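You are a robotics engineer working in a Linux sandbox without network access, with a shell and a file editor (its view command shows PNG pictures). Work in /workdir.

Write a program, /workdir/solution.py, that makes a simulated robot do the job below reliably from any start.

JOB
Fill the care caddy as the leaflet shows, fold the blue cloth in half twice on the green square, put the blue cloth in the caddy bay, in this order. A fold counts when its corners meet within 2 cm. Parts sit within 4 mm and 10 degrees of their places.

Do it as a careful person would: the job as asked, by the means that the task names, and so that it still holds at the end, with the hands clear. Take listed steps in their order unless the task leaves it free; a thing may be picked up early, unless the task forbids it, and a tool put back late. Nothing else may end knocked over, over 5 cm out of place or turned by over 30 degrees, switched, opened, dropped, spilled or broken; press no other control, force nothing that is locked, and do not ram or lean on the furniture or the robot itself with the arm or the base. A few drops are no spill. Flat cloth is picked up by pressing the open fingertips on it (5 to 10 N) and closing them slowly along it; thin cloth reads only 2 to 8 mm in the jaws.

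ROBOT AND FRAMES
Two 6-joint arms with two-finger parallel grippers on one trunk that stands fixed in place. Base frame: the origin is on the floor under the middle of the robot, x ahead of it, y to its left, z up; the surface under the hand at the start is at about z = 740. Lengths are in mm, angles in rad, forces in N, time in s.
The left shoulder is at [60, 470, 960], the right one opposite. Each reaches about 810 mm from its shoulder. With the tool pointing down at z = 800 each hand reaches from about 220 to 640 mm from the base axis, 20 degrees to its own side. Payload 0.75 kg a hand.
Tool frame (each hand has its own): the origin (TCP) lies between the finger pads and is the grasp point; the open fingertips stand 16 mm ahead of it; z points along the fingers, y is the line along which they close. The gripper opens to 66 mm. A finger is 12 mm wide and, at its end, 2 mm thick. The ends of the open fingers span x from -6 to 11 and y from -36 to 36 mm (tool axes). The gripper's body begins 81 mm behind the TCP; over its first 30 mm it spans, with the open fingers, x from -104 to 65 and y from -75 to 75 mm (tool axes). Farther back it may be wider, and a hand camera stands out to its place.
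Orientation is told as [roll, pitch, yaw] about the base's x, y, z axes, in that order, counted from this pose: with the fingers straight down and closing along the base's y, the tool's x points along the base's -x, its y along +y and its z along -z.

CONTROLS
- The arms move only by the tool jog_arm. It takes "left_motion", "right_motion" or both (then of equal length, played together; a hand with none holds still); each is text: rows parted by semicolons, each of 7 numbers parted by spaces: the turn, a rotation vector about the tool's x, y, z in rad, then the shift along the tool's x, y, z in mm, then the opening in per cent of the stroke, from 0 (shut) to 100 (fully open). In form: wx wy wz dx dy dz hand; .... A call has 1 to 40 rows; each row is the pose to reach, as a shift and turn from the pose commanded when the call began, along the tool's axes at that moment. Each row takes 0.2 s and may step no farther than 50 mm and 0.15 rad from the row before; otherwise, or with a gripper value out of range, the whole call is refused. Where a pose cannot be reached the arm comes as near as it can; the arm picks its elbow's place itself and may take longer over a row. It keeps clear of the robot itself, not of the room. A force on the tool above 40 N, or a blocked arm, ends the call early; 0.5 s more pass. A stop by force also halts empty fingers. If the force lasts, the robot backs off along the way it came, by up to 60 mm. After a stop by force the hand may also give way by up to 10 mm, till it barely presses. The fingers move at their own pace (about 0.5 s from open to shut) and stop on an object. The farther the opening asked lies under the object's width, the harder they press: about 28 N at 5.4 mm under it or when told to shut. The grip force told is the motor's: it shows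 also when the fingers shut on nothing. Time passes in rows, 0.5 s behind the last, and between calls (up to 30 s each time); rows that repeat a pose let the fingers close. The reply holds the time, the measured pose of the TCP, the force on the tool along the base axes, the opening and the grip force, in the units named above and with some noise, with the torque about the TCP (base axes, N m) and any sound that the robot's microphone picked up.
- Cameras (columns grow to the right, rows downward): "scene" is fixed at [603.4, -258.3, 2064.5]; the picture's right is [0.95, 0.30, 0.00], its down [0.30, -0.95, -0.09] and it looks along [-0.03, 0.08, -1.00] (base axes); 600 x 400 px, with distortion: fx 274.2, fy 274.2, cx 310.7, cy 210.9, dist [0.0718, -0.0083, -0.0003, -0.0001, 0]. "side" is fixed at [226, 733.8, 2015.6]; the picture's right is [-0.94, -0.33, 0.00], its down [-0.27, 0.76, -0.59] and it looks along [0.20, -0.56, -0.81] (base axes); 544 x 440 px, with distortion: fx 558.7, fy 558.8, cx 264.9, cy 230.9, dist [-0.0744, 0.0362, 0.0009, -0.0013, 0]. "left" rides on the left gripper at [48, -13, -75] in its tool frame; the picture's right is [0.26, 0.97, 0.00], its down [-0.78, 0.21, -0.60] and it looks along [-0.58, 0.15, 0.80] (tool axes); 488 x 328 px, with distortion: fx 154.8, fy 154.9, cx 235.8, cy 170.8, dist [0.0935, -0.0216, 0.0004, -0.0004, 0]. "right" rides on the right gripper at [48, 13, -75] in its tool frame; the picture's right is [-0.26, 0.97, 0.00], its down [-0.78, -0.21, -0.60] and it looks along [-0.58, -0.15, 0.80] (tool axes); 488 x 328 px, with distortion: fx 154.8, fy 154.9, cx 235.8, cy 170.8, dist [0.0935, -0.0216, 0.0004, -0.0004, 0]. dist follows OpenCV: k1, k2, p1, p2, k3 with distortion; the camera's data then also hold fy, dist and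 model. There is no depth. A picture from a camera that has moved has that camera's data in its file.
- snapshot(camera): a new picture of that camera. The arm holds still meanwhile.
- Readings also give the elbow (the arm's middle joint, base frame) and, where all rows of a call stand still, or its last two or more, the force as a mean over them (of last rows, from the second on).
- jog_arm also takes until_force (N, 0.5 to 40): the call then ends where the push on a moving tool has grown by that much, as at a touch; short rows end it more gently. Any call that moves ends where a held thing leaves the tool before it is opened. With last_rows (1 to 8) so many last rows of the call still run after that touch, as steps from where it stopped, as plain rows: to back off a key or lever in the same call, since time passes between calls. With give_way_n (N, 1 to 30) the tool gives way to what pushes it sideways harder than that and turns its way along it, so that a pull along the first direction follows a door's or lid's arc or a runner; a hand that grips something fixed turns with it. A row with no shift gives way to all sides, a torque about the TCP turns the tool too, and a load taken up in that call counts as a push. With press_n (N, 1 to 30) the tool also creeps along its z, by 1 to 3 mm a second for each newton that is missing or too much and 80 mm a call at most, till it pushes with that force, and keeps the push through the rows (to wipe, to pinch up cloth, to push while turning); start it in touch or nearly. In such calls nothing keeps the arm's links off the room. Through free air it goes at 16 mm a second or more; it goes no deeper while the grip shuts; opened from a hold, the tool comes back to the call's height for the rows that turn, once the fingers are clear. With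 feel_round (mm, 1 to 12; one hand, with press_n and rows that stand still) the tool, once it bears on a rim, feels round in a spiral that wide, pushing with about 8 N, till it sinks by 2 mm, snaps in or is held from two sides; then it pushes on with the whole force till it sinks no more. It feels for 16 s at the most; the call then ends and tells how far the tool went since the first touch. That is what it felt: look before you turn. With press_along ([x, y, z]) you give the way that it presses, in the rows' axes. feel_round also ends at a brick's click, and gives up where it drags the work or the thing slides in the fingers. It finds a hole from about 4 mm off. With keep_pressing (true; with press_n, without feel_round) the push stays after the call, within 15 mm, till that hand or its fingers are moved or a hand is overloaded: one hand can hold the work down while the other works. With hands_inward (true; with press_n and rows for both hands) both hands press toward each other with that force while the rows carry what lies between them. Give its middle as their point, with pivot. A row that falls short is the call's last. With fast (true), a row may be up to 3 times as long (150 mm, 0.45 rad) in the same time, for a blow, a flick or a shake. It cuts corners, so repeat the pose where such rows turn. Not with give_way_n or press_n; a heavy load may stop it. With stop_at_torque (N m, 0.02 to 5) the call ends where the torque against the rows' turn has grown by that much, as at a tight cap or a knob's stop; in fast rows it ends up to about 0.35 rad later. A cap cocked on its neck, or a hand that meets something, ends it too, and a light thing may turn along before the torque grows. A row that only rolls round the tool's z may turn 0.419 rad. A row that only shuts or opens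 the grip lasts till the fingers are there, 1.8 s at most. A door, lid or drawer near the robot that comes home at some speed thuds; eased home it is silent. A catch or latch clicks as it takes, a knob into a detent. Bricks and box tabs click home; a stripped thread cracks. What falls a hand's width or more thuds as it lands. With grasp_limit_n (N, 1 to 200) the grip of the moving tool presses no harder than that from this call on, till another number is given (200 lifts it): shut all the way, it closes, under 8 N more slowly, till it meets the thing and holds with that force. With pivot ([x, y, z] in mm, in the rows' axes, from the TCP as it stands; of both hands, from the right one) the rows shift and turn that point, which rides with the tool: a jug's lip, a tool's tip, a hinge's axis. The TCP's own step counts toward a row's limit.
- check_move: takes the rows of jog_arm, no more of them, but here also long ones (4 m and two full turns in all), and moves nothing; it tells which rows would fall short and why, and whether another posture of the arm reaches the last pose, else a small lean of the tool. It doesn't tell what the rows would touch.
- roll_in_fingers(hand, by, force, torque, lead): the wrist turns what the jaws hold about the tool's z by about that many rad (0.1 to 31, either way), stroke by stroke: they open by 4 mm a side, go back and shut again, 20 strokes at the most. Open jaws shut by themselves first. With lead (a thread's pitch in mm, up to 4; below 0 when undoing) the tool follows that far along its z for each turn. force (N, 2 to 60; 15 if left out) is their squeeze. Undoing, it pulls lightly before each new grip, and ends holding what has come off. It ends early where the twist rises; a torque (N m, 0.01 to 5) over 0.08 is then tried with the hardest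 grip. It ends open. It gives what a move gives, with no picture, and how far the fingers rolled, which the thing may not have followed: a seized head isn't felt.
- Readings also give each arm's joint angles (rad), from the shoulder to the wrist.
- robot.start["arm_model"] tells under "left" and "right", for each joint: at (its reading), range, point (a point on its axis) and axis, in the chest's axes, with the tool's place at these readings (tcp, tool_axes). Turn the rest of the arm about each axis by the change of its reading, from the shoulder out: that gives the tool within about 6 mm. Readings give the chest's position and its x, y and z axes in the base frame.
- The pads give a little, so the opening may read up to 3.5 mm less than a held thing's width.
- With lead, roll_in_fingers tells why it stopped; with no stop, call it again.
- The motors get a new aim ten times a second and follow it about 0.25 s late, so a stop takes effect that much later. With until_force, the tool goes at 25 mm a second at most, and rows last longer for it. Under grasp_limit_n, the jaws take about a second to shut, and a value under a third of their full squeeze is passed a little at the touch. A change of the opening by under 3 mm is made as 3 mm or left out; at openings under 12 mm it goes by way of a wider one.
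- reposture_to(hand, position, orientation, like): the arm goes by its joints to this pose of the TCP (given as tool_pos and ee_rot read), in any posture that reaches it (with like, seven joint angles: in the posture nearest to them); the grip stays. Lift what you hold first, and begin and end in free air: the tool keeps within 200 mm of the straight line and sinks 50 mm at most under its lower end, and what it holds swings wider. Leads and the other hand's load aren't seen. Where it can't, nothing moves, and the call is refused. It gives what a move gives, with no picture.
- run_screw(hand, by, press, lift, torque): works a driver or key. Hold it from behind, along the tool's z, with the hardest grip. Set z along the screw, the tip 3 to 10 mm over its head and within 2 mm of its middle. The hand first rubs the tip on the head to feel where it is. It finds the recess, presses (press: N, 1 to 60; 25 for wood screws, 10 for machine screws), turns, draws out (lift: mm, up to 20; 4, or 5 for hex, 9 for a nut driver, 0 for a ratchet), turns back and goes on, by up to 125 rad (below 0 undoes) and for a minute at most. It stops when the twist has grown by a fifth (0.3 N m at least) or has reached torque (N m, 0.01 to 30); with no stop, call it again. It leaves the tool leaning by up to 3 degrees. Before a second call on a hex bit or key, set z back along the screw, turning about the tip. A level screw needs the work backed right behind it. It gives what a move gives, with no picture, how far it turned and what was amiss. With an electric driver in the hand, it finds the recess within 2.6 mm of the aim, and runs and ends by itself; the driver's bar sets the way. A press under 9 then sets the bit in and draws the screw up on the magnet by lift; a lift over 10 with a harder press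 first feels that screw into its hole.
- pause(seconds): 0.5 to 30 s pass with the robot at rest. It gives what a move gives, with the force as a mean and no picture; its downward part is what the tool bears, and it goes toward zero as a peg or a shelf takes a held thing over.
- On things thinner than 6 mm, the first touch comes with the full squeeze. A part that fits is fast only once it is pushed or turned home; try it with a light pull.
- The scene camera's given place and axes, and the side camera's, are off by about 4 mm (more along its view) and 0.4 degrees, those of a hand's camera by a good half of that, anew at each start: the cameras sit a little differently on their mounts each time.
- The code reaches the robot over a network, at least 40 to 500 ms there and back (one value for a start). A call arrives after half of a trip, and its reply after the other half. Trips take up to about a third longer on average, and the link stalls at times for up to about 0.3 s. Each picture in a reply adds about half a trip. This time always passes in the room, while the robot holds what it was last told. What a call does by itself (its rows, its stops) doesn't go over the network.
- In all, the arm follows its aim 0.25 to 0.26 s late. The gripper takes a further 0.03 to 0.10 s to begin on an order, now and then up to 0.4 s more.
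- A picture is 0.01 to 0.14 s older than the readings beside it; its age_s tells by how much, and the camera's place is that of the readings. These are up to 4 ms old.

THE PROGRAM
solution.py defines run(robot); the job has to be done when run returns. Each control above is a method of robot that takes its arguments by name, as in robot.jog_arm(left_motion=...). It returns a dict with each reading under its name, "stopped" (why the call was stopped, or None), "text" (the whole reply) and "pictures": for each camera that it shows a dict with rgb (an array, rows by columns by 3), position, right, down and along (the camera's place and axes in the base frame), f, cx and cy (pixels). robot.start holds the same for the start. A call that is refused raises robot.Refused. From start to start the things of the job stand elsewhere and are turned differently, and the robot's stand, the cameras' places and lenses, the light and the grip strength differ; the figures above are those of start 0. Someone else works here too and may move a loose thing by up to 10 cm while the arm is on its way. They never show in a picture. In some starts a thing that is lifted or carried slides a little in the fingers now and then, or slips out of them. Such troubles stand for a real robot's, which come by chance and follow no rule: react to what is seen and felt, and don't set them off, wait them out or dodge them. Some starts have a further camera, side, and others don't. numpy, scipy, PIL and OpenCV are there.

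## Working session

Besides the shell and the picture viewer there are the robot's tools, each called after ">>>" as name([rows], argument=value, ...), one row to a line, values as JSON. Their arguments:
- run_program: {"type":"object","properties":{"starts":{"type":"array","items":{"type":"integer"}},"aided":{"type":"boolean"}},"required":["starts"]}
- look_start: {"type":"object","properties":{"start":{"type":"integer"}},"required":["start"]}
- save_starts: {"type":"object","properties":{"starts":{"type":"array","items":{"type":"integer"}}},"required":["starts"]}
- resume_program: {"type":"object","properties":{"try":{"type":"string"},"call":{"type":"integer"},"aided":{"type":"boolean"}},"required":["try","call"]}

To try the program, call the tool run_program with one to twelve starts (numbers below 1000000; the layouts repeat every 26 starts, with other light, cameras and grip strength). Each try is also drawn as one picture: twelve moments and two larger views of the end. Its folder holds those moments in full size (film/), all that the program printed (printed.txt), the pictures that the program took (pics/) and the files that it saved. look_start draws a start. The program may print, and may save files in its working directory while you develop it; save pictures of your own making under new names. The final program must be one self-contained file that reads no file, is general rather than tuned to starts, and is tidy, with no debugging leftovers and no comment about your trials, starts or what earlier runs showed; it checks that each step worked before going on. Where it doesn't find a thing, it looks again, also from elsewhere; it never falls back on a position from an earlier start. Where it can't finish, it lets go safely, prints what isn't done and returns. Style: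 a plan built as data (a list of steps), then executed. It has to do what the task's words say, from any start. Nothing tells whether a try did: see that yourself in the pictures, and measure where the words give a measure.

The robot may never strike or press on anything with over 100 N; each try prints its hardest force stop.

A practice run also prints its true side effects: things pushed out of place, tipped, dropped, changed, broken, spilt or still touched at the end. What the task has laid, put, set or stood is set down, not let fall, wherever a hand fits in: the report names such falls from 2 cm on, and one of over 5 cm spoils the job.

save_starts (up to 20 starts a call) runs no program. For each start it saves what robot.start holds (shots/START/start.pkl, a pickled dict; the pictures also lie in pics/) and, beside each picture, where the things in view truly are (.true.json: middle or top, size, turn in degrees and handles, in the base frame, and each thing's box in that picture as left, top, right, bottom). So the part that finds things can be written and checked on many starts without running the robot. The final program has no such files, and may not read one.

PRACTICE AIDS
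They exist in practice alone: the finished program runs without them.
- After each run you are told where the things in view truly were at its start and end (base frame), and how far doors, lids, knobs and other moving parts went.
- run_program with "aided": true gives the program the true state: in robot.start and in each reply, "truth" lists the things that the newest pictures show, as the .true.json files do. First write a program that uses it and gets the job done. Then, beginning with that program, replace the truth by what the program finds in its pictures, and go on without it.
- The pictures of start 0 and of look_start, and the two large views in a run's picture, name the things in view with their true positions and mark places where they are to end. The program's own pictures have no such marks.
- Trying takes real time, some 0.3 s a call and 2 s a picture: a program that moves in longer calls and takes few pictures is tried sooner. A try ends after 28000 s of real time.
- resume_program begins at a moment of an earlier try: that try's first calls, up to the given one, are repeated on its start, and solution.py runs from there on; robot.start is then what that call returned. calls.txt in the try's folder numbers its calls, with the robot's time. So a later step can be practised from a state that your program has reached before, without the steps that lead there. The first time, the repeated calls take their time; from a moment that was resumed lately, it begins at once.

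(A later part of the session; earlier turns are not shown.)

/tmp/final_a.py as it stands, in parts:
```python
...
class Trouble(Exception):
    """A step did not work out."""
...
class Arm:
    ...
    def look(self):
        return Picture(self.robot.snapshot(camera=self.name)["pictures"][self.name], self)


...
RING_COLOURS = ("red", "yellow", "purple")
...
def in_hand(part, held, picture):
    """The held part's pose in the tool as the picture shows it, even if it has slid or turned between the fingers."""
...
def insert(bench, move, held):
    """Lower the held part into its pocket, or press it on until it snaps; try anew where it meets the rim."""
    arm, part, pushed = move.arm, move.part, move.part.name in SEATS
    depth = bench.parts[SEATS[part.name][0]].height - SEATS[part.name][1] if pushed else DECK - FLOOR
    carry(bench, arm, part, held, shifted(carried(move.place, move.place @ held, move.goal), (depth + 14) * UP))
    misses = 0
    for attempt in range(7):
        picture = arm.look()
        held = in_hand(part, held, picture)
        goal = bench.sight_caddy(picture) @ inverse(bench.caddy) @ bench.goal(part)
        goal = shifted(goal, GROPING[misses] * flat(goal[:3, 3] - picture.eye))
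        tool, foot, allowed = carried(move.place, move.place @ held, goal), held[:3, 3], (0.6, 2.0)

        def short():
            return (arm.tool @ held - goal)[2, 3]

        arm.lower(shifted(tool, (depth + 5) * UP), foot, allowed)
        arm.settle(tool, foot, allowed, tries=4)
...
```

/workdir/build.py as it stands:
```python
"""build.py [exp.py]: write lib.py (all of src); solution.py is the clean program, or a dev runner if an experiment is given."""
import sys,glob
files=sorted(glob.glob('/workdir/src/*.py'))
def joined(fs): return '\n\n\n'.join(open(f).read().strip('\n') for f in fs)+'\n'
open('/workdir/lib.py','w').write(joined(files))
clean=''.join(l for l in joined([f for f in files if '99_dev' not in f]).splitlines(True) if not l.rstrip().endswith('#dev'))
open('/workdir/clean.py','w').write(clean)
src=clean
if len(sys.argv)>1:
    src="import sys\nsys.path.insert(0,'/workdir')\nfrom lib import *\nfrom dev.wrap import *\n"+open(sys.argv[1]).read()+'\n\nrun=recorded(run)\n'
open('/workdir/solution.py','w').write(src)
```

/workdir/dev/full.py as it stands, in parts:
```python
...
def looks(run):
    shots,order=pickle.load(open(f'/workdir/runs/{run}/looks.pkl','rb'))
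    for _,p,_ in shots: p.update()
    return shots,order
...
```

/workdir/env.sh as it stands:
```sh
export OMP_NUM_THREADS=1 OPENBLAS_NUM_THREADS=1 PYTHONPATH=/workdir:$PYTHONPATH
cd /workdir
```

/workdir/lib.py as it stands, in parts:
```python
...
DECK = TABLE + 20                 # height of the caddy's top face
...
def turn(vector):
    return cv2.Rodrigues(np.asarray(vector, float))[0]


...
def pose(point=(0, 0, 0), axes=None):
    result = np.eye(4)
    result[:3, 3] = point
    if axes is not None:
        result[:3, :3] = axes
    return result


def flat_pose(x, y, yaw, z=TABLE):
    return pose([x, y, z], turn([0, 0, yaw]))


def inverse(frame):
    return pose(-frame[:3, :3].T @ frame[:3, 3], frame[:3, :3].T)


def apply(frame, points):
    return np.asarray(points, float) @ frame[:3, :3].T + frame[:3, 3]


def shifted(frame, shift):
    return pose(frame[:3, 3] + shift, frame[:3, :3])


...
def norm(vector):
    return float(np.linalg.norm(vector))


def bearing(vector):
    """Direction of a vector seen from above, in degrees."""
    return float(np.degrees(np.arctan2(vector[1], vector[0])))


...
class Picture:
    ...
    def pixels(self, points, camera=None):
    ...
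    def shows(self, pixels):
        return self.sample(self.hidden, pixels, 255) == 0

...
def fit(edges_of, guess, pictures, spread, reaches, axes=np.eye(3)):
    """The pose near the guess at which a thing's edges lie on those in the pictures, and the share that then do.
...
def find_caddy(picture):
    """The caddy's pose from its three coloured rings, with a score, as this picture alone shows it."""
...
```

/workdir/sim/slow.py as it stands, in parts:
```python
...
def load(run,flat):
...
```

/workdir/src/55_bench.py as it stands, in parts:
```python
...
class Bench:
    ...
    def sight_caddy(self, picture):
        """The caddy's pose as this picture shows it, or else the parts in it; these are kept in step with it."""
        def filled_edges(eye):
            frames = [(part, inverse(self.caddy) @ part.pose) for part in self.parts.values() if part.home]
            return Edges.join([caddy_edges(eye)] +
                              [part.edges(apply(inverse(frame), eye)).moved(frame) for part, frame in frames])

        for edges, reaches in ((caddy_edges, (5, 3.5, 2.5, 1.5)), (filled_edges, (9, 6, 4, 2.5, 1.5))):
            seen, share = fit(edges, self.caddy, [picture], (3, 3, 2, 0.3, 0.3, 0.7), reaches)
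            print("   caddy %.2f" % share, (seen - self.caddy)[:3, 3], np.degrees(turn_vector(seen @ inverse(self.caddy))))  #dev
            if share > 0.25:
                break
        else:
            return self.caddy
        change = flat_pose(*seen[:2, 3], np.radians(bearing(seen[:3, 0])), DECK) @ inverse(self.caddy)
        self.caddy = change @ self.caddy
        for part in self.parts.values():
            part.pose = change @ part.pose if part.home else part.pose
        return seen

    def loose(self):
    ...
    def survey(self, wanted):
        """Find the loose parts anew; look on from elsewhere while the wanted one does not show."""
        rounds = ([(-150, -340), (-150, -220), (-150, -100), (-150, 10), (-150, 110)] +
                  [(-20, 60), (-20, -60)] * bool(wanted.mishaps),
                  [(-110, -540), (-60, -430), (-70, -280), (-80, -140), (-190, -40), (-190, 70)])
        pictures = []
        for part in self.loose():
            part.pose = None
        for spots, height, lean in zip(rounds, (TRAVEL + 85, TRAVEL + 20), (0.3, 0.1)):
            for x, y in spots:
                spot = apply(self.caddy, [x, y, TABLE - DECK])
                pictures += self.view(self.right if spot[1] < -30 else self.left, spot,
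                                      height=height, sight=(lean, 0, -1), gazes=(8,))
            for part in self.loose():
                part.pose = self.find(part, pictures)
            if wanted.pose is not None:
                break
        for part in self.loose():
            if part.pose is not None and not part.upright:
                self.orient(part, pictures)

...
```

View /workdir/v/a.png

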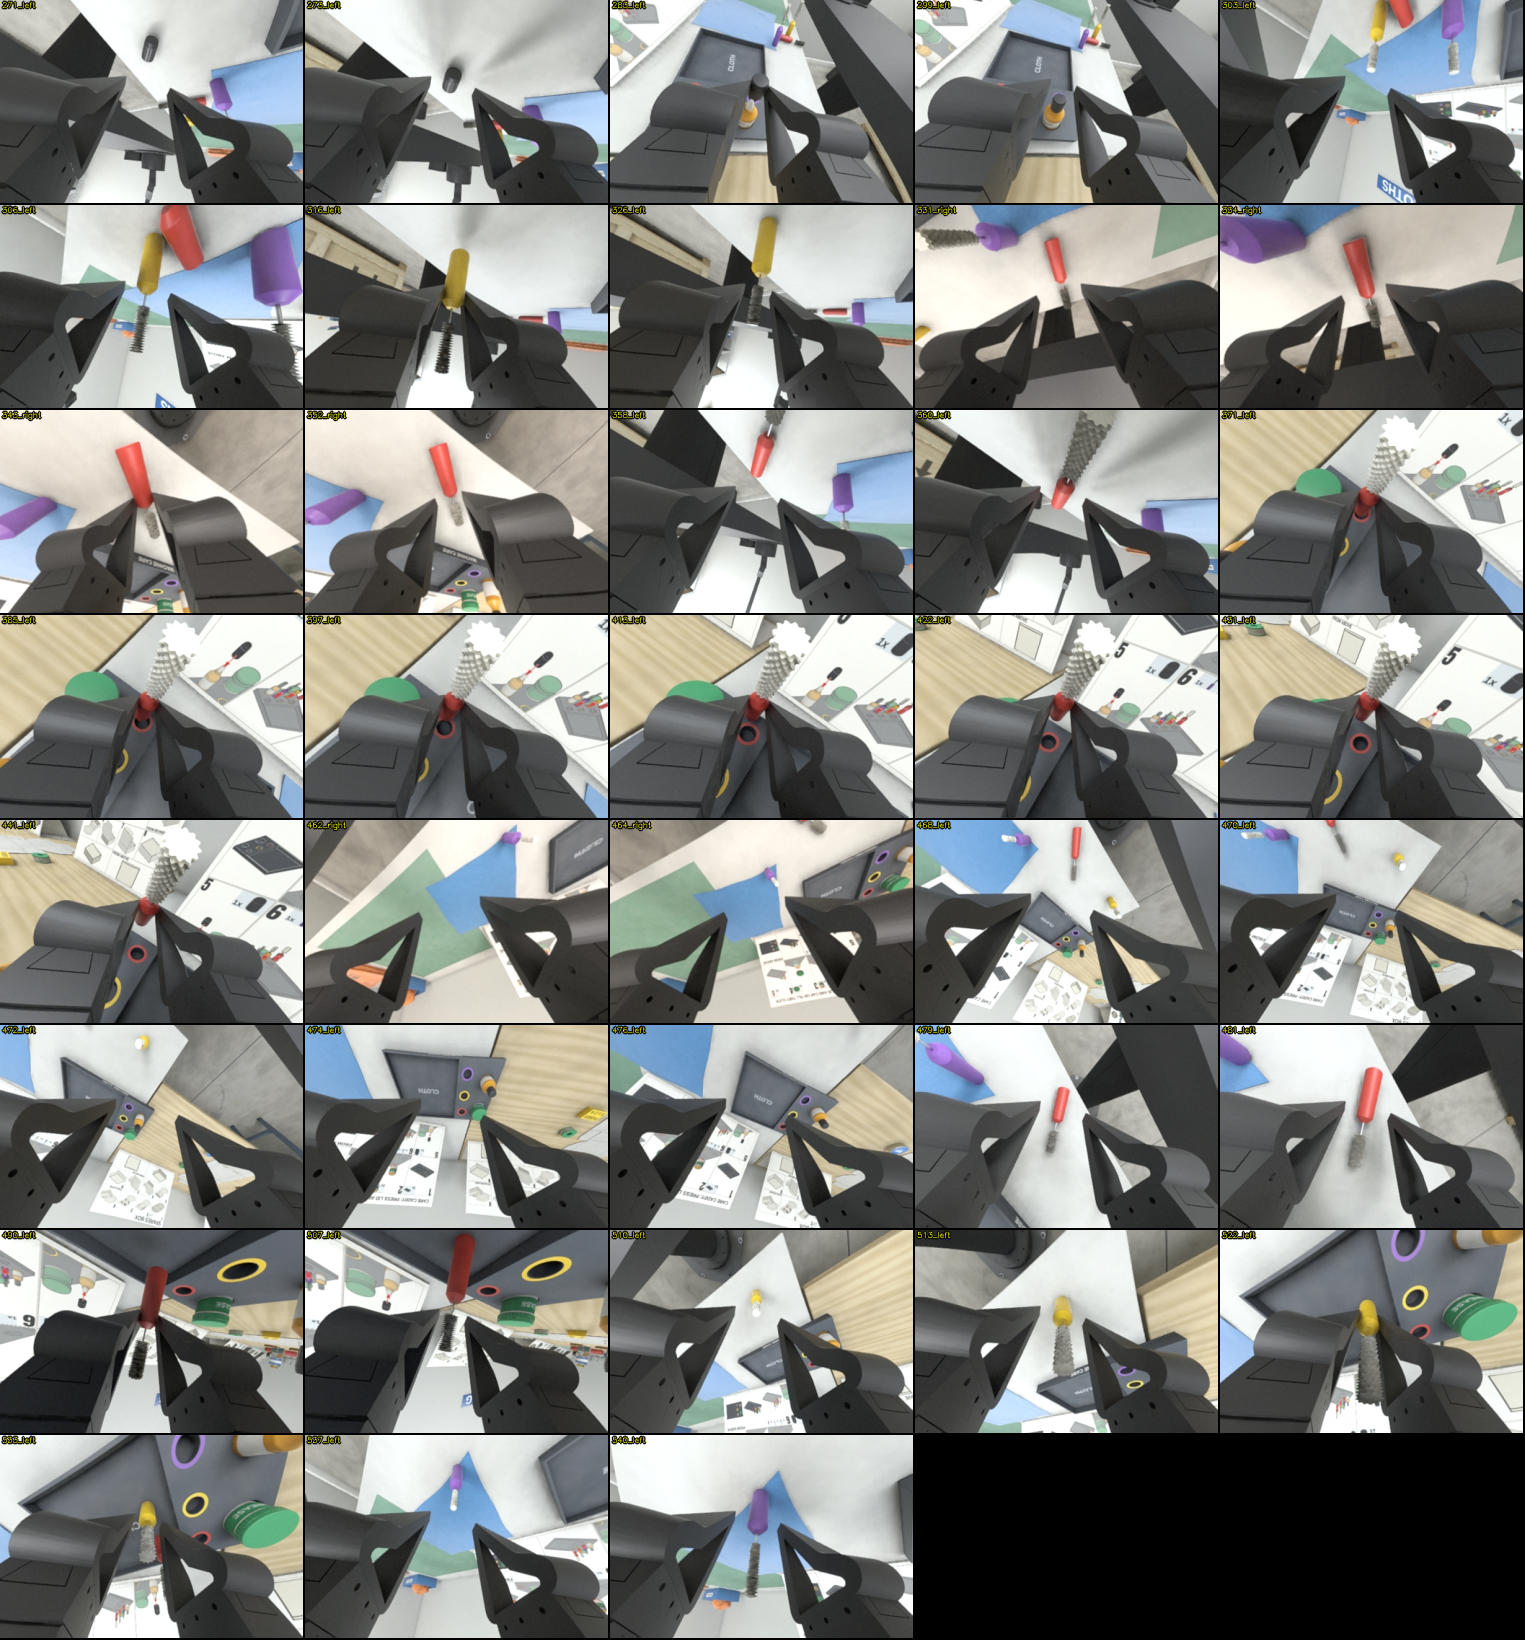

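```bash
cd /workdir && sed -n '1,186p' src/30_picture.py | grep -n -A42 "^def fit" | head -80; grep -n -A22 "^def caddy_edges" src/40_calibration.py; grep -n -B1 -A28 "^class Picture" src/30_picture.py; sed -n '205,262p' src/40_calibration.py; cat runs/134_start2096/pics/474_left.json
```

```text
163:def fit(edges_of, guess, pictures, spread, reaches, axes=np.eye(3)):
164-    """The pose near the guess at which a thing's edges lie on those in the pictures, and the share that then do.
165-
166-    edges_of(eye) gives them in its own frame; spread tells how far it may be off along and about the axes (mm, degrees).
167-    """
168-    def frame_at(values):
169-        shift, twist = np.reshape(values * spread, (2, 3)) @ axes.T
170-        return pose(guess[:3, 3] + shift, turn(np.radians(twist)) @ guess[:3, :3])
171-
172-    def misses(values):
173-        frame = frame_at(values)
174-        return np.concatenate([hits.misses(picture.pixels(apply(frame, points))) for picture, points, hits in terms])
175-
176-    values = np.zeros(6)
177-    for reach in reaches:
178-        terms, frame = [], frame_at(values)
179-        for picture in pictures:
180-            edges = edges_of(apply(inverse(frame), picture.eye))
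181-            terms.append((picture, edges.points, picture.find_edges(edges.moved(frame), reach)))
182-        values = descend(misses, values, reach / 4)
183-    visible = sum(hits.visible.sum() for _, _, hits in terms)
184-    return frame_at(values), np.sum(np.abs(misses(values)) < 0.8) / max(visible, 12)
185-
186-
13:def caddy_edges(eye, holes=HOLES):
14-    """The caddy's edges in its own frame, without those whose near wall would blur them."""
15-    parts = []
16-    for name, (x, y, radius) in ((name, HOLES[name]) for name in holes):
17-        if name in RING_COLOURS:
18-            hole = rim((x, y, 0), radius, name)
19-            parts += [rim((x, y, 0), RING_RADIUS, name),
20-                      Edges(hole.points, hole.tangents, -hole.normals, hole.colours)]
21-        else:
22-            parts.append(rim((x, y, 0), radius, "dark", 32))
23-    outline = rectangle(*CADDY_HALF, "dark", 10)
24-    facing = np.sum((eye - outline.points) * outline.normals, 1) > 0
25-    return Edges.join(parts + [outline.only(~facing)])
26-
27-
28-def leaflet_block(caddy):
29-    """The room behind the caddy, where the leaflet leans."""
30-    foot = caddy @ pose([CADDY_HALF[0] + 20, -70, TABLE - DECK], turn([0, np.radians(27), 0]))
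31-    return Block(foot @ pose([100, 0, 150]), (100, 350, 150))
32-
33-
34-def table_grid(x_range, y_range, step, z):
35-    x, y = np.meshgrid(np.arange(*x_range, step), np.arange(*y_range, step), indexing="ij")
18-
19:class Picture:
20-    """A picture with its camera, scaled to make the table white; one from a hand follows its arm's calibration."""
21-
22-    def __init__(self, data, arm=None):
23-        self.focal = np.array([data["f"], data.get("fy", data["f"])], float)
24-        self.centre = np.array([data["cx"], data["cy"]], float) - 0.5
25-        self.dist = np.array(data.get("dist", np.zeros(5)), float)
26-        self.camera = camera_pose(data)
27-        self.arm = arm
28-        self.raw = data["rgb"]
29-        self.size = self.raw.shape[:2]
30-        if arm:
31-            self.reading, self.joints, self.width = self.camera @ inverse(arm.told_mount), arm.joints, arm.width
32-            self.update()
33-        else:
34-            self.hidden, self.rgb = np.zeros(self.size, np.uint8), self.raw / white_of(self.raw)
35-
36-    def update(self):
37-        self.tool = self.arm.corrected(self.reading, self.joints)
38-        self.camera = self.tool @ self.arm.true_mount()
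39-        self.hidden, self.rgb = finger_mask(self), self.raw / self.arm.white
40-
41-    @property
42-    def eye(self):
43-        return self.camera[:3, 3]
44-
45-    def pixels(self, points, camera=None):
46-        local = apply(inverse(self.camera if camera is None else camera), points)
47-        depth = np.maximum(local[..., 2], 0.05 * np.hypot(local[..., 0], local[..., 1]) + 1e-6)

def best_view(arm, target, blocks, height=TRAVEL + 30, sight=(0.2, 0, -1), gazes=(15,)):
    """The view of the target that comes nearest to the wanted line of sight, if there is any."""
    options = [(np.degrees(np.arccos(min(has @ unit(sight), 1))) + 8 * abs(joints[3]) + 5 * abs(joints[5]), tool)
               for tool, joints, has in views(arm, target, blocks, range(-90, 91, 30), gazes, (height,))]
    return min(options, key=lambda option: option[0])[1] if options else None


def park(arm):
    """Lift the hand and take it aside, out of the other's way."""
    rise(arm)
    heading = 0 if arm.name == "left" else -25
    arm.swing(tool_pose(arm.shoulder + 290 * level(heading) + [0, 0, 40], heading))


def rise(arm, height=TRAVEL):
    if arm.tool[2, 3] < height - 15:
        arm.lift(height)


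def calibrate(robot, left, right):
    """Look at the caddy and the square from many sides until the arms' errors are known."""
    pictures = [Picture(data, {"left": left, "right": right}.get(name))
                for name, data in robot.start["pictures"].items()]
    park(right)
    caddy = square = None
    for y in (200, 50, 350, -50, None):
        score, found = max(map(find_caddy, pictures), key=lambda result: result[0])
        caddy = found[0] if score > 0.08 else None
        square = find_square(pictures)
        if y is None or (caddy is not None and square is not None):
            break
        left.swing(tool_pose([380, y, TRAVEL + 70], -20))
        pictures += [left.look(), right.look(), Picture(robot.snapshot(camera="scene")["pictures"]["scene"])]
    if caddy is None or square is None:
        raise Trouble("the caddy or the green square is not to be seen")
    calibration = Calibration((left, right), caddy, square)
    holes = apply(caddy, [0, 80, 0])
    corners = sorted(apply(square, [(x, y, 0) for x in (-260, 260) for y in (-260, 260)]),
                     key=lambda corner: corner[0])[:2]
    for arm, targets in ((left, [(holes, 7)]),
                          (right, [(apply(caddy, [0, 20, 0]), 4)] + [(corner, 3) for corner in corners])):
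        pictures = []
        for target, count in targets:
            for tool in unlike_views(arm, target, count, ROBOT_BLOCKS + [leaflet_block(caddy)]):
                arm.swing(tool)
                pictures.append(arm.look())
        park(arm)
        find_mount(arm, pictures)
        for picture in pictures:
            calibration.add(picture)
    calibration.balance()
    if not any(min(calibration.refine().values()) > 0.35 for _ in range(2)):
        raise Trouble("the pictures of the caddy and the green square do not agree")
    return calibration


{"position": [397.8, 189.3, 1057.1], "right": [-0.1021, 0.9948, -0.0077], "down": [0.7161, 0.0789, 0.6935], "along": [0.6906, 0.0653, -0.7203], "f": 154.8, "cx": 235.8, "cy": 170.8, "fy": 154.9, "dist": [0.0935, -0.0216, 0.0004, -0.0004, 0], "model": "radial", "age_s": 0.101}
```

```bash
cd /workdir && grep -n -A34 "^def find_caddy" src/40_calibration.py; ls runs/125_start1326 runs/131_start2031 | head -50; ls -d runs/*/ | tail -150 | while read d; do [ -f $d/looks.pkl ] && grep -q "purple ring" $d/full.txt && echo -n "$d "; done; nproc
```

```text
39:def find_caddy(picture):
40-    """The caddy's pose from its three coloured rings, with a score, as this picture alone shows it."""
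41-    step = 2.0
42-    grid = table_grid((200, 900), (-300, 550), step, DECK)
43-    pixels = picture.pixels(grid)
44-    rgb = picture.sample(picture.rgb, pixels) * picture.shows(pixels)[..., None]
45-    distance = np.hypot(*np.mgrid[-12:13, -12:13]) * step
46-    on, inside, outside = (np.float32(m / m.sum()) for m in
47-                           (abs(distance - 13.6) < 2.6, distance < 7, abs(distance - 22) < 2.5))
48-    dark = np.clip((0.85 - cv2.filter2D(rgb.min(2), -1, outside)) * 4, 0, 1)
49-    peaks = {}
50-    for colour in RING_COLOURS:
51-        signal = signal_of(rgb, colour).clip(0)
52-        ring, core, surround = (cv2.filter2D(signal, -1, kernel) for kernel in (on, inside, outside))
53-        score = (ring - np.maximum(core, surround)) * dark
54-        found = np.argwhere((score == ndimage.maximum_filter(score, 9)) & (score > 0.015))
55-        peaks[colour] = sorted(((score[i, j], *grid[i, j]) for i, j in found), reverse=True)[:6]
56-    best = 0.0, None
57-    for triple in itertools.product(*peaks.values()):
58-        scores, (red, yellow, purple) = np.array(triple)[:, 0], np.array(triple)[:, 1:]
59-        score = np.prod(scores) ** (1 / 3)
60-        if 95 < norm(red - purple) < 150 and norm(yellow - (red + purple) / 2) < 6 and score > best[0]:
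61-            yaw = np.radians(bearing(red - purple))
62-            centre = yellow - turn([0, 0, yaw]) @ [*HOLES["yellow"][:2], 0]
63-            best = score, (flat_pose(*centre[:2], yaw, DECK), picture.pixels(np.array([red, yellow, purple])))
64-    return best
65-
66-
67-def best_square(evidence, grid, half):
68-    """The pose of the square that covers most of the evidence on a grid, and the mean of what it covers."""
69-    step = grid[1, 0, 0] - grid[0, 0, 0]
70-    count = int(1.45 * half / step)
71-    offsets = np.stack(np.mgrid[-count:count + 1, -count:count + 1], -1) * step
72-    best = None, 0.0
73-    for yaw in np.radians(np.arange(-44, 45, 2)):
runs/125_start1326:
calls.txt
ck_0038.pkl
ck_0090.pkl
ck_0118.pkl
ck_0218.pkl
ck_0302.pkl
ck_0330.pkl
ck_0372.pkl
ck_0402.pkl
ck_0448.pkl
ck_0465.pkl
ck_0478.pkl
ck_0506.pkl
film
film.png
full.txt
log.pkl
looks.pkl
order.pkl
pics
printed.txt
solution.py

runs/131_start2031:
calls.txt
ck_0039.pkl
film
film.png
full.txt
log.pkl
looks.pkl
order.pkl
pics
printed.txt
solution.py
runs/125_start1326/ runs/125_start1327/ runs/125_start1328/ runs/125_start1329/ runs/125_start1331/ runs/125_start1332/ runs/125_start1334/ runs/125_start1335/ runs/125_start1338/ runs/125_start1340/ runs/125_start1344/ runs/125_start1345/ 2
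```

```bash
cd /workdir && . ./env.sh && cat > /tmp/t5.py <<'EOF'
import sys,time,pickle,glob,re
from dev.full import *
def follow(caddy,pictures):
    def fitted(guess): return fit(caddy_edges, guess, pictures, (8, 8, 1, 0.1, 0.1, 3), (14, 9, 5, 3.5, 2.5, 1.5))
    guesses=[shifted(caddy,(x,y,0)) for x,y in itertools.product(range(-90,91,30),repeat=2)]
    return sorted(map(fitted,guesses),key=lambda r:-r[1])
for run in sys.argv[1:]:
    shots,order=looks(run); d='/workdir/runs/'+run
    ck=pickle.load(open(sorted(glob.glob(d+'/ck_*'))[0],'rb')) 
    b=ck
    while not isinstance(b,Bench): b=b[0] if not isinstance(b,dict) else list(b.values())[0]
    print(run,len(shots))
    for n,p,_ in shots:
        if n<38 or n>400 or p.arm.name!='left': continue
        s0=fit(caddy_edges,b.caddy,[p],(3, 3, 2, 0.3, 0.3, 0.7),(5, 3.5, 2.5, 1.5))[1]
        px=p.pixels(apply(b.caddy,[[0,80,0]]))
        if not p.shows(px).any() and s0<0.2: continue
        t=time.time(); r=follow(b.caddy@pose([13,-44,0],turn([0,0,.05])),[p]); t=time.time()-t
        e=[(norm((f-b.caddy)[:2,3]),s) for f,s in r]
        sc,f=find_caddy(p)
        print(n,'s0 %.2f'%s0,'best %.0f %.2f'%e[0],'false %.2f'%max([s for x,s in e if x>10] or [0]),'rings %.2f'%sc,f and '%.0f'%norm((f[0]-b.caddy)[:2,3]),'t %.1f'%t)
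EOF
(timeout 100 python /tmp/t5.py 125_start1326 > /tmp/a.txt 2>&1 & timeout 100 python /tmp/t5.py 125_start1340 > /tmp/b.txt 2>&1; wait); cat /tmp/a.txt /tmp/b.txt
```

```text
Traceback (most recent call last):
  File "/tmp/t5.py", line 11, in <module>
    while not isinstance(b,Bench): b=b[0] if not isinstance(b,dict) else list(b.values())[0]
                                     ~^^^
TypeError: 'int' object is not subscriptable
Traceback (most recent call last):
  File "/tmp/t5.py", line 11, in <module>
    while not isinstance(b,Bench): b=b[0] if not isinstance(b,dict) else list(b.values())[0]
                                     ~^^^
TypeError: 'int' object is not subscriptable
```

```bash
cd /workdir && . ./env.sh && grep -n -A8 "def checkpoint\|def restore" dev/wrap.py; sed -i 's/^    while not isinstance.*/    b=[x for x in ck if isinstance(x,tuple)][0][0] if isinstance(ck,(tuple,list)) else [x for x in ck.values() if isinstance(x,tuple)][0][0]/' /tmp/t5.py; (timeout 80 python -u /tmp/t5.py 125_start1326 > /tmp/a.txt 2>&1 & timeout 80 python -u /tmp/t5.py 125_start1340 > /tmp/b.txt 2>&1; wait); cat /tmp/a.txt /tmp/b.txt
```

```text
16:    def checkpoint(s,state,name=''):
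17-        import lib
18-        n=s.base+len(s.log); print(f'== checkpoint {n} {name}')
19-        pickle.dump((n,state,s.truth,s.log[-1][2].get('clock')),open(f'ck_{n:04d}.pkl','wb'))
20:    def restore(s,path):
21-        s.base,state,s.truth,_=pickle.load(open(path,'rb')); return state
22-class Tee:
23-    """Everything goes to full.txt; only lines that are not indented (or all, with VERBOSE) go to the console."""
24-    def __init__(s,out): s.out=out; s.f=open('full.txt','w'); s.buf=''
25-    def write(s,t):
26-        s.f.write(t); s.f.flush(); s.buf+=t
27-        while '\n' in s.buf:
28-            l,s.buf=s.buf.split('\n',1)
125_start1326 101
45 s0 0.60 best 1 0.62 false 0.19 rings 0.16 2 t 1.4
47 s0 0.69 best 1 0.70 false 0.22 rings 0.19 2 t 1.3
49 s0 0.69 best 1 0.72 false 0.41 rings 0.17 2 t 1.2
66 s0 0.85 best 2 0.86 false 0.23 rings 0.24 2 t 1.2
68 s0 0.86 best 3 0.87 false 0.24 rings 0.29 2 t 1.2
75 s0 0.48 best 144 0.25 false 0.25 rings 0.00 None t 1.3
90 s0 0.52 best 57 0.41 false 0.41 rings 0.00 None t 1.3
94 s0 1.00 best 1 1.00 false 0.76 rings 0.00 None t 1.3
96 s0 1.00 best 10 1.00 false 0.97 rings 0.00 None t 1.3
103 s0 0.47 best 59 0.45 false 0.45 rings 0.00 None t 1.3
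118 s0 0.63 best 57 0.43 false 0.43 rings 0.00 None t 1.3
121 s0 0.58 best 44 0.43 false 0.43 rings 0.00 None t 0.9
133 s0 0.51 best 3 0.53 false 0.29 rings 0.15 2 t 1.3
135 s0 0.58 best 2 0.61 false 0.24 rings 0.19 2 t 1.3
137 s0 0.60 best 1 0.62 false 0.33 rings 0.18 1 t 1.2
139 s0 0.83 best 1 0.83 false 0.28 rings 0.26 1 t 1.3
141 s0 0.77 best 0 0.77 false 0.23 rings 0.25 2 t 1.3
157 s0 0.84 best 2 0.86 false 0.44 rings 0.28 2 t 1.4
171 s0 0.59 best 104 0.92 false 0.92 rings 0.00 None t 1.3
179 s0 0.61 best 104 0.65 false 0.65 rings 0.00 None t 1.3
188 s0 0.63 best 104 0.69 false 0.69 rings 0.03 152 t 1.1
200 s0 0.61 best 104 0.73 false 0.73 rings 0.00 None t 1.3
218 s0 0.52 best 105 0.67 false 0.67 rings 0.11 5 t 1.2
236 s0 0.45 best 94 0.26 false 0.26 rings 0.00 None t 1.0
246 s0 0.34 best 91 0.26 false 0.26 rings 0.00 None t 1.1
275 s0 1.00 best 10 1.00 false 1.00 rings 0.00 None t 1.2
277 s0 1.00 best 12 1.00 false 1.00 rings 0.00 None t 1.3
285 s0 0.70 best 38 0.30 false 0.30 rings 0.00 None t 1.3
302 s0 0.73 best 177 0.33 false 0.33 rings 0.00 None t 1.2
305 s0 0.50 best 16 0.50 false 0.50 rings 0.00 None t 1.1
316 s0 0.49 best 93 0.12 false 0.12 rings 0.00 None t 1.4
330 s0 0.39 best 80 0.21 false 0.21 rings 0.00 None t 1.3
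333 s0 0.50 best 3 0.54 false 0.20 rings 0.00 None t 1.2
335 s0 0.62 best 2 0.64 false 0.24 rings 0.00 None t 1.4
344 s0 0.43 best 158 0.30 false 0.30 rings 0.00 None t 1.6
357 s0 0.45 best 148 0.28 false 0.28 rings 0.00 None t 1.3
372 s0 0.33 best 179 0.23 false 0.23 rings 0.00 None t 1.2
375 s0 0.92 best 5 0.95 false 0.90 rings 0.00 None t 1.4
377 s0 1.00 best 6 1.00 false 1.00 rings 0.00 None t 1.2
387 s0 0.46 best 118 0.42 false 0.42 rings 0.00 None t 1.3
125_start1340 84
45 s0 0.67 best 2 0.68 false 0.24 rings 0.17 3 t 1.3
47 s0 0.71 best 2 0.72 false 0.20 rings 0.19 2 t 1.2
49 s0 0.96 best 2 0.97 false 0.35 rings 0.00 None t 1.1
51 s0 0.70 best 2 0.70 false 0.41 rings 0.20 3 t 1.2
54 s0 0.89 best 49 0.15 false 0.15 rings 0.20 2 t 1.3
57 s0 0.92 best 1 0.91 false 0.37 rings 0.00 None t 1.2
59 s0 0.93 best 0 0.91 false 0.43 rings 0.00 None t 1.2
67 s0 0.55 best 151 0.33 false 0.33 rings 0.00 None t 1.4
82 s0 0.54 best 156 0.33 false 0.33 rings 0.00 None t 1.5
86 s0 0.77 best 2 0.73 false 0.26 rings 0.28 2 t 1.4
88 s0 0.77 best 2 0.72 false 0.23 rings 0.27 3 t 1.3
95 s0 0.51 best 59 0.43 false 0.43 rings 0.00 None t 1.4
110 s0 0.65 best 139 0.19 false 0.19 rings 0.00 None t 1.2
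138 s0 0.82 best 117 0.49 false 0.49 rings 0.29 3 t 1.2
140 s0 0.92 best 3 0.85 false 0.60 rings 0.00 None t 1.2
150 s0 0.66 best 71 0.35 false 0.35 rings 0.00 None t 1.3
164 s0 0.69 best 84 0.53 false 0.53 rings 0.15 1 t 1.2
168 s0 0.51 best 113 0.95 false 0.95 rings 0.21 4 t 1.1
170 s0 0.59 best 113 0.95 false 0.95 rings 0.21 6 t 1.1
181 s0 0.33 best 78 0.33 false 0.33 rings 0.00 None t 1.0
191 s0 0.33 best 77 0.42 false 0.42 rings 0.00 None t 0.8
194 s0 0.25 best 47 0.42 false 0.42 rings 0.00 None t 1.0
205 s0 0.77 best 2 0.76 false 0.37 rings 0.00 None t 1.4
221 s0 0.73 best 1 0.68 false 0.41 rings 0.00 None t 1.3
249 s0 0.73 best 118 0.47 false 0.47 rings 0.00 None t 1.3
252 s0 0.54 best 71 0.47 false 0.47 rings 0.00 None t 1.3
261 s0 0.50 best 77 0.50 false 0.50 rings 0.00 None t 1.3
276 s0 0.40 best 60 0.44 false 0.44 rings 0.00 None t 1.4
280 s0 0.87 best 58 0.59 false 0.59 rings 0.00 None t 1.3
283 s0 0.70 best 76 0.43 false 0.43 rings 0.00 None t 1.1
292 s0 0.41 best 103 0.17 false 0.17 rings 0.00 None t 1.2
310 s0 0.43 best 59 0.22 false 0.22 rings 0.00 None t 1.3
313 s0 0.72 best 2 0.72 false 0.20 rings 0.00 None t 1.4
325 s0 0.51 best 146 0.25 false 0.25 rings 0.00 None t 1.4
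342 s0 0.49 best 170 0.17 false 0.17 rings 0.00 None t 1.2
```

```bash
cd /workdir && . ./env.sh && python - <<'EOF'
from dev.sub import *
sub('src/55_bench.py','''        change = flat_pose(*seen[:2, 3], np.radians(bearing(seen[:3, 0])), DECK) @ inverse(self.caddy)
        self.caddy = change @ self.caddy
        for part in self.parts.values():
            part.pose = change @ part.pose if part.home else part.pose
        return seen
''','''        self.place_caddy(seen)
        return seen

    def place_caddy(self, seen):
        """Note the caddy at this pose, and the parts in it with it."""
        change = flat_pose(*seen[:2, 3], np.radians(bearing(seen[:3, 0])), DECK) @ inverse(self.caddy)
        self.caddy = change @ self.caddy
        for part in self.parts.values():
            part.pose = change @ part.pose if part.home else part.pose

    def caddy_moved(self, pictures):
        """Whether a picture shows the caddy's rings well away from where they were; if so, that is noted."""
        for picture in pictures:
            score, found = find_caddy(picture)
            if score > 0.1 and 14 < norm((found[0] - self.caddy)[:2, 3]) < 130 and found[0][:3, 0] @ self.caddy[:3, 0] > 0.85:
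                seen, share = fit(caddy_edges, found[0], [picture], (3, 3, 2, 0.3, 0.3, 2), (7, 5, 3.5, 2.5, 1.5))
                if share > 0.3:
                    self.place_caddy(seen)
                    return True
        return False
''')
sub('src/55_bench.py','''The caddy's pose as this picture shows it, or else the parts in it; these are kept in step with it.''','''The caddy's pose as this picture shows it, or else as it shows the parts in it.''')
sub('src/55_bench.py','''            if score > 0.1 and 14 < norm((found[0] - self.caddy)[:2, 3]) < 130 and found[0][:3, 0] @ self.caddy[:3, 0] > 0.85:
                seen, share = fit(caddy_edges, found[0], [picture], (3, 3, 2, 0.3, 0.3, 2), (7, 5, 3.5, 2.5, 1.5))
                if share > 0.3:
''','''            if score > 0.1 and 14 < norm((found[0] - self.caddy)[:2, 3]) < 130:
                seen, share = fit(caddy_edges, found[0], [picture], (3, 3, 2, 0.3, 0.3, 2), (7, 5, 3.5, 2.5, 1.5))
                if share > 0.3 and seen[:3, 0] @ self.caddy[:3, 0] > 0.85:
''')
EOF
python build.py; cat > /tmp/t6.py <<'EOF'
import sys,time,pickle,glob,re
from dev.full import *
for run in sys.argv[1:]:
    shots,order=looks(run); d='/workdir/runs/'+run
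    b=pickle.load(open(sorted(glob.glob(d+'/ck_*'))[0],'rb'))[1][0]; c0=b.caddy.copy(); fp=[]; tp=[]; t=time.time(); worst=0
    for n,p,_ in shots:
        if n<38 or n>400: continue
        sc,f=find_caddy(p)
        if sc<=.1: continue
        worst=max(worst,norm((f[0]-c0)[:2,3]))
        b.caddy=c0.copy()
        if b.caddy_moved([p]): fp.append(n)
        b.caddy=c0@pose([13,-54,0],turn([0,0,.05]))
        if b.caddy_moved([p]): tp.append(round(norm((b.caddy-c0)[:2,3])))
    print(run,'false',fp,'worst %.0f'%worst,'found',tp,'t %.0f'%(time.time()-t))
EOF
(timeout 60 python -u /tmp/t6.py 125_start{1326,1327,1328,1329,1331,1332} > /tmp/a.txt 2>&1 & timeout 60 python -u /tmp/t6.py 125_start{1334,1335,1338,1340,1344,1345} > /tmp/b.txt 2>&1; wait); cat /tmp/a.txt /tmp/b.txt; for f in runs/{05,06,07,08,09,10,11,12,13}*/full.txt; do r=$(grep -o '^RETRY [a-z]*\|^FELT\|does not go into' $f | uniq -c | tr -s ' ' | tr '\n' ';'); [ -n "$r" ] && echo "$f $r"; done
```

```text
125_start1326 false [] worst 5 found [1, 1, 1, 2, 2, 2, 1, 1, 1, 0, 2, 3] t 10
125_start1327 false [] worst 3 found [0, 2, 2, 1, 2, 2, 0, 1] t 9
125_start1328 false [] worst 3 found [2, 1, 1, 2, 2, 0] t 7
125_start1329 false [] worst 5 found [2, 1, 1, 2, 1, 1, 1, 2, 1, 1, 3, 3, 2, 3, 1, 3, 1, 3, 2, 1, 1, 4, 0] t 13
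125_start1331 false [] worst 3 found [2, 1, 1, 1, 1, 1, 2] t 8
125_start1332 false [] worst 3 found [1, 1, 2, 0, 1, 0, 1, 3, 2, 3, 1] t 9
125_start1334 false [] worst 4 found [2, 1, 1, 2, 1, 1, 2, 2, 1, 1, 1, 1, 1, 3, 1, 3] t 11
125_start1335 false [] worst 5 found [1, 1, 1, 2, 2, 0, 2, 1, 1, 1, 1, 2, 2, 1, 1, 3] t 13
125_start1338 false [] worst 7 found [1, 1, 0, 0, 1, 0, 1, 1, 1, 2, 1, 1, 2, 1, 0, 2, 1, 1, 1, 2, 1, 1] t 12
125_start1340 false [] worst 6 found [2, 2, 3, 1, 2, 1, 4, 3, 0, 2, 2] t 9
125_start1344 false [] worst 2 found [0, 1, 1, 2, 1, 1, 1, 0, 1, 1] t 8
runs/094_start0/full.txt  1 RETRY purple;
runs/094_start1/full.txt  1 RETRY purple;
runs/094_start12/full.txt  1 RETRY red;
runs/094_start13/full.txt  1 RETRY bottle; 1 RETRY yellow;
runs/094_start6/full.txt  1 RETRY purple;
runs/094_start7/full.txt  4 RETRY red; 1 FELT; 1 RETRY red; 1 FELT; 1 RETRY red; 1 FELT; 1 RETRY red; 1 does not go into;
runs/104_start158/full.txt  1 RETRY yellow;
runs/104_start159/full.txt  1 RETRY yellow; 1 RETRY purple;
runs/104_start167/full.txt  1 RETRY bottle;
runs/104_start168/full.txt  4 RETRY yellow; 1 FELT;
runs/104_start169/full.txt  1 RETRY tub;
runs/104_start170/full.txt  1 RETRY yellow;
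runs/104_start175/full.txt  1 RETRY bottle;
runs/116_start160/full.txt  1 RETRY red;
runs/116_start946/full.txt  3 RETRY yellow;
runs/116_start951/full.txt  2 RETRY purple;
runs/116_start953/full.txt  4 RETRY yellow;
runs/125_start1326/full.txt  3 RETRY bottle; 1 RETRY yellow;
runs/125_start1331/full.txt  1 RETRY bottle;
runs/125_start1332/full.txt  2 RETRY purple;
runs/125_start1338/full.txt  1 RETRY lid; 4 RETRY yellow;
runs/125_start1344/full.txt  3 RETRY cap;
runs/131_start2031/full.txt  2 RETRY bottle;
```

```bash
cd /workdir && for r in 094_start7:red 104_start168:yellow 116_start953:yellow 125_start1338:yellow 116_start946:yellow; do f=runs/${r%%:*}/full.txt; echo "== $r"; n=$(grep -n "^RETRY ${r##*:}" $f | head -1 | cut -d: -f1); m=$(grep -n "^RETRY ${r##*:}" $f | tail -1 | cut -d: -f1); sed -n "$((n-14)),$((m+7))p" $f | grep -E "move|in hand|caddy|lowered|FELT|refit" | tr -s ' ' | cut -c1-100 | tr '\n' '|' | sed 's/| lowered/ L/g; s/| in hand/ H/g; s/| caddy/ C/g' | tr '|' '\n' ; done
```

```text
== 094_start7:red
 refit red 0.82 H [ 2.7 -0. 0.2] [-0.1 1.5 -0. ] C 0.45 [ 1.5 0.3 -0.1] [-0.2 0.2 -0.1] L [ 1.8 -1.1 16.8] [13.8 -6.3 8.1]
 refit red 0.75 H [4.7 0.1 0.3] [-0.1 3.2 -0. ] C 0.46 [ 0.3 -1. 1.4] [-0.2 0.1 0.2] L [ 0.9 -1.6 15.9] [15.3 -8. 7.7]
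 refit red 0.54
 refit red 0.59
 refit red 0.62
 refit red 0.65 H [4.6 0. 0.3] [-0.1 4.5 -0. ] C 0.59 [-2.1 0.1 0.3] [-0. -0. 0.2] L [ 2.5 -0.3 18. ] [ 6.4 -3.5 8. ]
 refit red 0.53
 refit red 0.58
 refit red 0.57
 refit red 0.51 H [5.1 0.1 0.2] [-0.1 2.1 -0. ] C 0.57 [-0.1 0.2 0.1] [-0. -0. -0.1] L [ 2.3 0.3 19.8] [-6.5 4.3 7.6]
 refit red 0.38
 refit red 0.41
 refit red 0.40
 refit red 0.41 H [6.2 0.1 0.2] [-0.1 3.8 -0. ] C 0.70 [-0.1 -0.4 0.2] [ 0. -0. -0.] L [ 1.1 -3. 21. ] [ 3.5 -2.8 9.8]
FELT [-0.2 -2.6 18.2] [-13.2 8.2 8.3]
 refit red 0.14
 refit red 0.29
 refit red 0.30
 refit red 0.28 H [-2.9 -0.2 11.3] [-0.1 9. -0. ] C 0.68 [-1.8 -0.1 -0.1] [-0. 0. -0.1] L [ 0. -0.8 18.5] [-17.3 9.2 7.6]
FELT [-0.8 -0.5 16.8] [16.9 -8.5 8.8]
 refit red 0.00
 refit red 0.02
 refit red 0.03
 refit red 0.03 H [-1.2 0.2 -0.1] [ 0.2 -0.5 0. ] C 0.68 [ 0.4 -0.1 0.1] [ 0. -0.1 0.2] L [ 0.3 -0.8 17.7] [-15.2 7.6 7.3]
FELT [ 2.5 -1. 16. ] [15.4 -6.8 10.1]
 refit red 0.75 H [3.5 0. 0.3] [-0.1 3.8 -0. ]
== 104_start168:yellow
 refit yellow 0.82 H [ 0.4 0.6 -0.4] [ 0.3 -0.2 -0.2] C 0.42 [-0.2 0.1 -0.3] [0.3 0. 0.5] L [ 2. -1.2 18.4] [-1.9 0.1 10.2]
 refit yellow 0.76 H [ 0.1 0.1 -0. ] [ 0. 0.8 -0. ] C 0.41 [0.1 0. 0.2] [0.2 0. 0. ] L [ 1.7 -2.2 17.1] [-9.9 10.2 12.4]
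 refit yellow 0.84 H [ 0.4 0. -0.2] [ 0. 1.1 -0. ] C 0.43 [ 2.1 -0.9 -0.1] [0.3 0. 0. ] L [ 1.4 -0.4 17.9] [-5.5 3.7 10.8]
 refit yellow 0.82 H [0.1 0. 0. ] [ 0. 0.4 -0. ] C 0.42 [ 0.6 -0.4 0.1] [ 0.2 0.1 -0. ] L [ 0.9 -2.2 17.1] [-10. 10.4 9.1]
 refit yellow 0.80 H [ 0.1 0. -0.2] [ 0. 0.5 -0. ] C 0.43 [ 1.4 -0.9 -0. ] [0.3 0. 0. ]
== 116_start953:yellow
 refit yellow 0.90 H [ 0.1 -0.7 -0.4] [-0.1 -1.3 0.1] C 0.47 [ 0.6 -1.6 -0.9] [ 0.3 -0. 0.3] L [ 2.4 -1.2 17.4] [-10.2 9.1 9. ]
 refit yellow 0.87 H [ 0.2 -0.1 -0.4] [ 0.1 -0.6 -0.1] C 0.44 [ 1.7 -0.6 -0.9] [0.2 0.1 0.1] L [ 1.4 -0.3 17.1] [-9.6 8.3 9.4]
 refit yellow 0.92 H [ 0.1 -0. -0.2] [ 0.1 0.2 -0.1] C 0.45 [ 0.8 -0.2 -0.9] [ 0.3 0.1 -0. ] L [ 2.5 -1.5 17.5] [-6.8 7. 10.1]
 refit yellow 0.93 H [ 0. 0. -0.1] [ 0.1 0.4 -0.1] C 0.44 [ 1.8 -0.7 -0.7] [ 0.2 0.1 -0. ] L [ 1.4 -1. 17.3] [-9.8 10.2 11. ]
 refit yellow 0.93 H [ 0.1 0. -0.1] [ 0. 0.4 -0. ] C 0.45 [ 1.2 -0.6 -0.8] [0.2 0.1 0. ]
== 125_start1338:yellow
 refit yellow 0.88 H [-0.6 0.2 -0.4] [ 0.1 0.2 -0.1] C 0.42 [ 0.8 -1. -1.1] [ 0.6 -0.1 0.6] L [-0. -1.4 17.7] [-7.7 9.5 10.2]
 refit yellow 0.86 H [ 0.2 0. -0.1] [ 0. 0.6 -0. ] C 0.43 [-0.5 0.3 -0.8] [ 0.5 -0.1 -0.1] L [ 2.6 -2.3 18.4] [-3.7 6.9 8.9]
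 refit yellow 0.88 H [ 0.1 -0. -0.1] [-0. 0.3 0. ] C 0.40 [-0.1 -0.2 -1.1] [ 0.5 -0.2 -0. ] L [ 1.8 -0.9 18.6] [-4.8 4.5 8.5]
 refit yellow 0.89 H [ 0. -0. -0.] [ 0. 0.1 -0. ] C 0.44 [ 0.5 0. -0.8] [ 0.5 -0.1 0.1] L [ 0.6 0. 18.3] [-7.8 6.8 7.4]
 refit yellow 0.88 H [-0. 0. -0.] [ 0.1 -0.1 -0.1] C 0.41 [-0.1 -0.1 -0.8] [ 0.6 -0.1 0.1]
== 116_start946:yellow
 refit yellow 0.49
 refit yellow 0.48
 refit yellow 0.45 H [ 1.3 -0.4 -0.1] [ 0. 3.2 -0. ] C 0.40 [ 1.1 -1.7 -0.5] [-0.1 -0.1 0. ] L [ 1.9 -1.4 15.6] [ 9.7 -9.8 11.2]
 refit yellow 0.57 H [ 0.2 -0.2 -0.2] [ 0.1 1.2 -0. ] C 0.35 [ 0.5 -0.7 -0.8] [-0.3 -0.2 -0.3] L [ 1.5 -0.7 15.3] [ 4.2 -3.4 8.2]
 refit yellow 0.52
 refit yellow 0.54
 refit yellow 0.53
 refit yellow 0.53 H [ 0.1 -0.1 -0.1] [ 0.1 -0.3 -0. ] C 0.35 [ 1.1 -0.7 -0.9] [-0.1 -0.2 0.3] L [ 1.8 -1.6 16.2] [ 12. -11.8 9.9]
 refit yellow 0.51
 refit yellow 0.54
 refit yellow 0.48
 refit yellow 0.28 H [ 0.1 -0. -0.2] [ 0.2 0.1 -0. ] C 0.38 [-0.2 0. -0.8] [-0.1 -0.1 -0. ]
```

```bash
cd /workdir && . ./env.sh && python - <<'EOF'
from dev.sub import *
sub('src/55_bench.py','''    def caddy_moved(self, pictures):
        """Whether a picture shows the caddy's rings well away from where they were; if so, that is noted."""''','''    def follow_caddy(self, pictures):
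        """Note the caddy's new place if a picture shows its rings well away from the old one; tells whether it did."""''')
sub('src/55_bench.py','''                                      height=height, sight=(lean, 0, -1), gazes=(8,))
''','''                                      height=height, sight=(lean, 0, -1), gazes=(8,))
            self.follow_caddy(pictures)
''')
sub('src/65_filling.py','''    misses = 0
    for attempt in range(7):
        picture = arm.look()
        held = in_hand(part, held, picture)
''','''    misses, feet = 0, []
    for attempt in range(7):
        picture = arm.look()
        held = in_hand(part, held, picture)
        feet.append(held[:3, 3])
        if part.name in RING_COLOURS and norm(feet[-1] - feet[0]) > 7:
            raise Trouble(f"the {part.name} brush does not seem to sit still in the fingers")
        if bench.follow_caddy([picture]):
            raise Trouble("the caddy is not where it was")
''')
EOF
python build.py && python -c "import solution" && diff /tmp/final_a.py solution.py; ls runs/134_start2095/pics | grep png | tail -34 | tr '\n' ' '; python -m dev.seq 134_start2095 $(ls runs/134_start2095/pics | grep png | tail -30 | head -1 | cut -c1-3 | sed 's/^0*//') 999 5 v/a.png .55
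```

```text
1100c1100
<         """The caddy's pose as this picture shows it, or else the parts in it; these are kept in step with it."""
---
>         """The caddy's pose as this picture shows it, or else as it shows the parts in it."""
1111a1112,1116
>         self.place_caddy(seen)
>         return seen
> 
>     def place_caddy(self, seen):
>         """Note the caddy at this pose, and the parts in it with it."""
1116c1121,1131
<         return seen
---
> 
>     def follow_caddy(self, pictures):
>         """Note the caddy's new place if a picture shows its rings well away from the old one; tells whether it did."""
>         for picture in pictures:
>             score, found = find_caddy(picture)
>             if score > 0.1 and 14 < norm((found[0] - self.caddy)[:2, 3]) < 130:
>                 seen, share = fit(caddy_edges, found[0], [picture], (3, 3, 2, 0.3, 0.3, 2), (7, 5, 3.5, 2.5, 1.5))
>                 if share > 0.3 and seen[:3, 0] @ self.caddy[:3, 0] > 0.85:
>                     self.place_caddy(seen)
>                     return True
>         return False
1175a1191
>             self.follow_caddy(pictures)
1465c1481
<     misses = 0
---
>     misses, feet = 0, []
1468a1485,1489
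>         feet.append(held[:3, 3])
>         if part.name in RING_COLOURS and norm(feet[-1] - feet[0]) > 7:
>             raise Trouble(f"the {part.name} brush does not seem to sit still in the fingers")
>         if bench.follow_caddy([picture]):
>             raise Trouble("the caddy is not where it was")
276_left.png 289_left.png 294_left.png 297_left.png 306_left.png 321_left.png 325_right.png 327_right.png 338_right.png 340_right.png 344_right.png 350_right.png 352_right.png 354_right.png 356_right.png 363_right.png 366_right.png 370_right.png 379_right.png 381_right.png 383_right.png 388_right.png 401_right.png 403_right.png 414_left.png 416_left.png 426_left.png 428_left.png 440_left.png 442_left.png 452_left.png 454_left.png 464_left.png 467_left.png 
```

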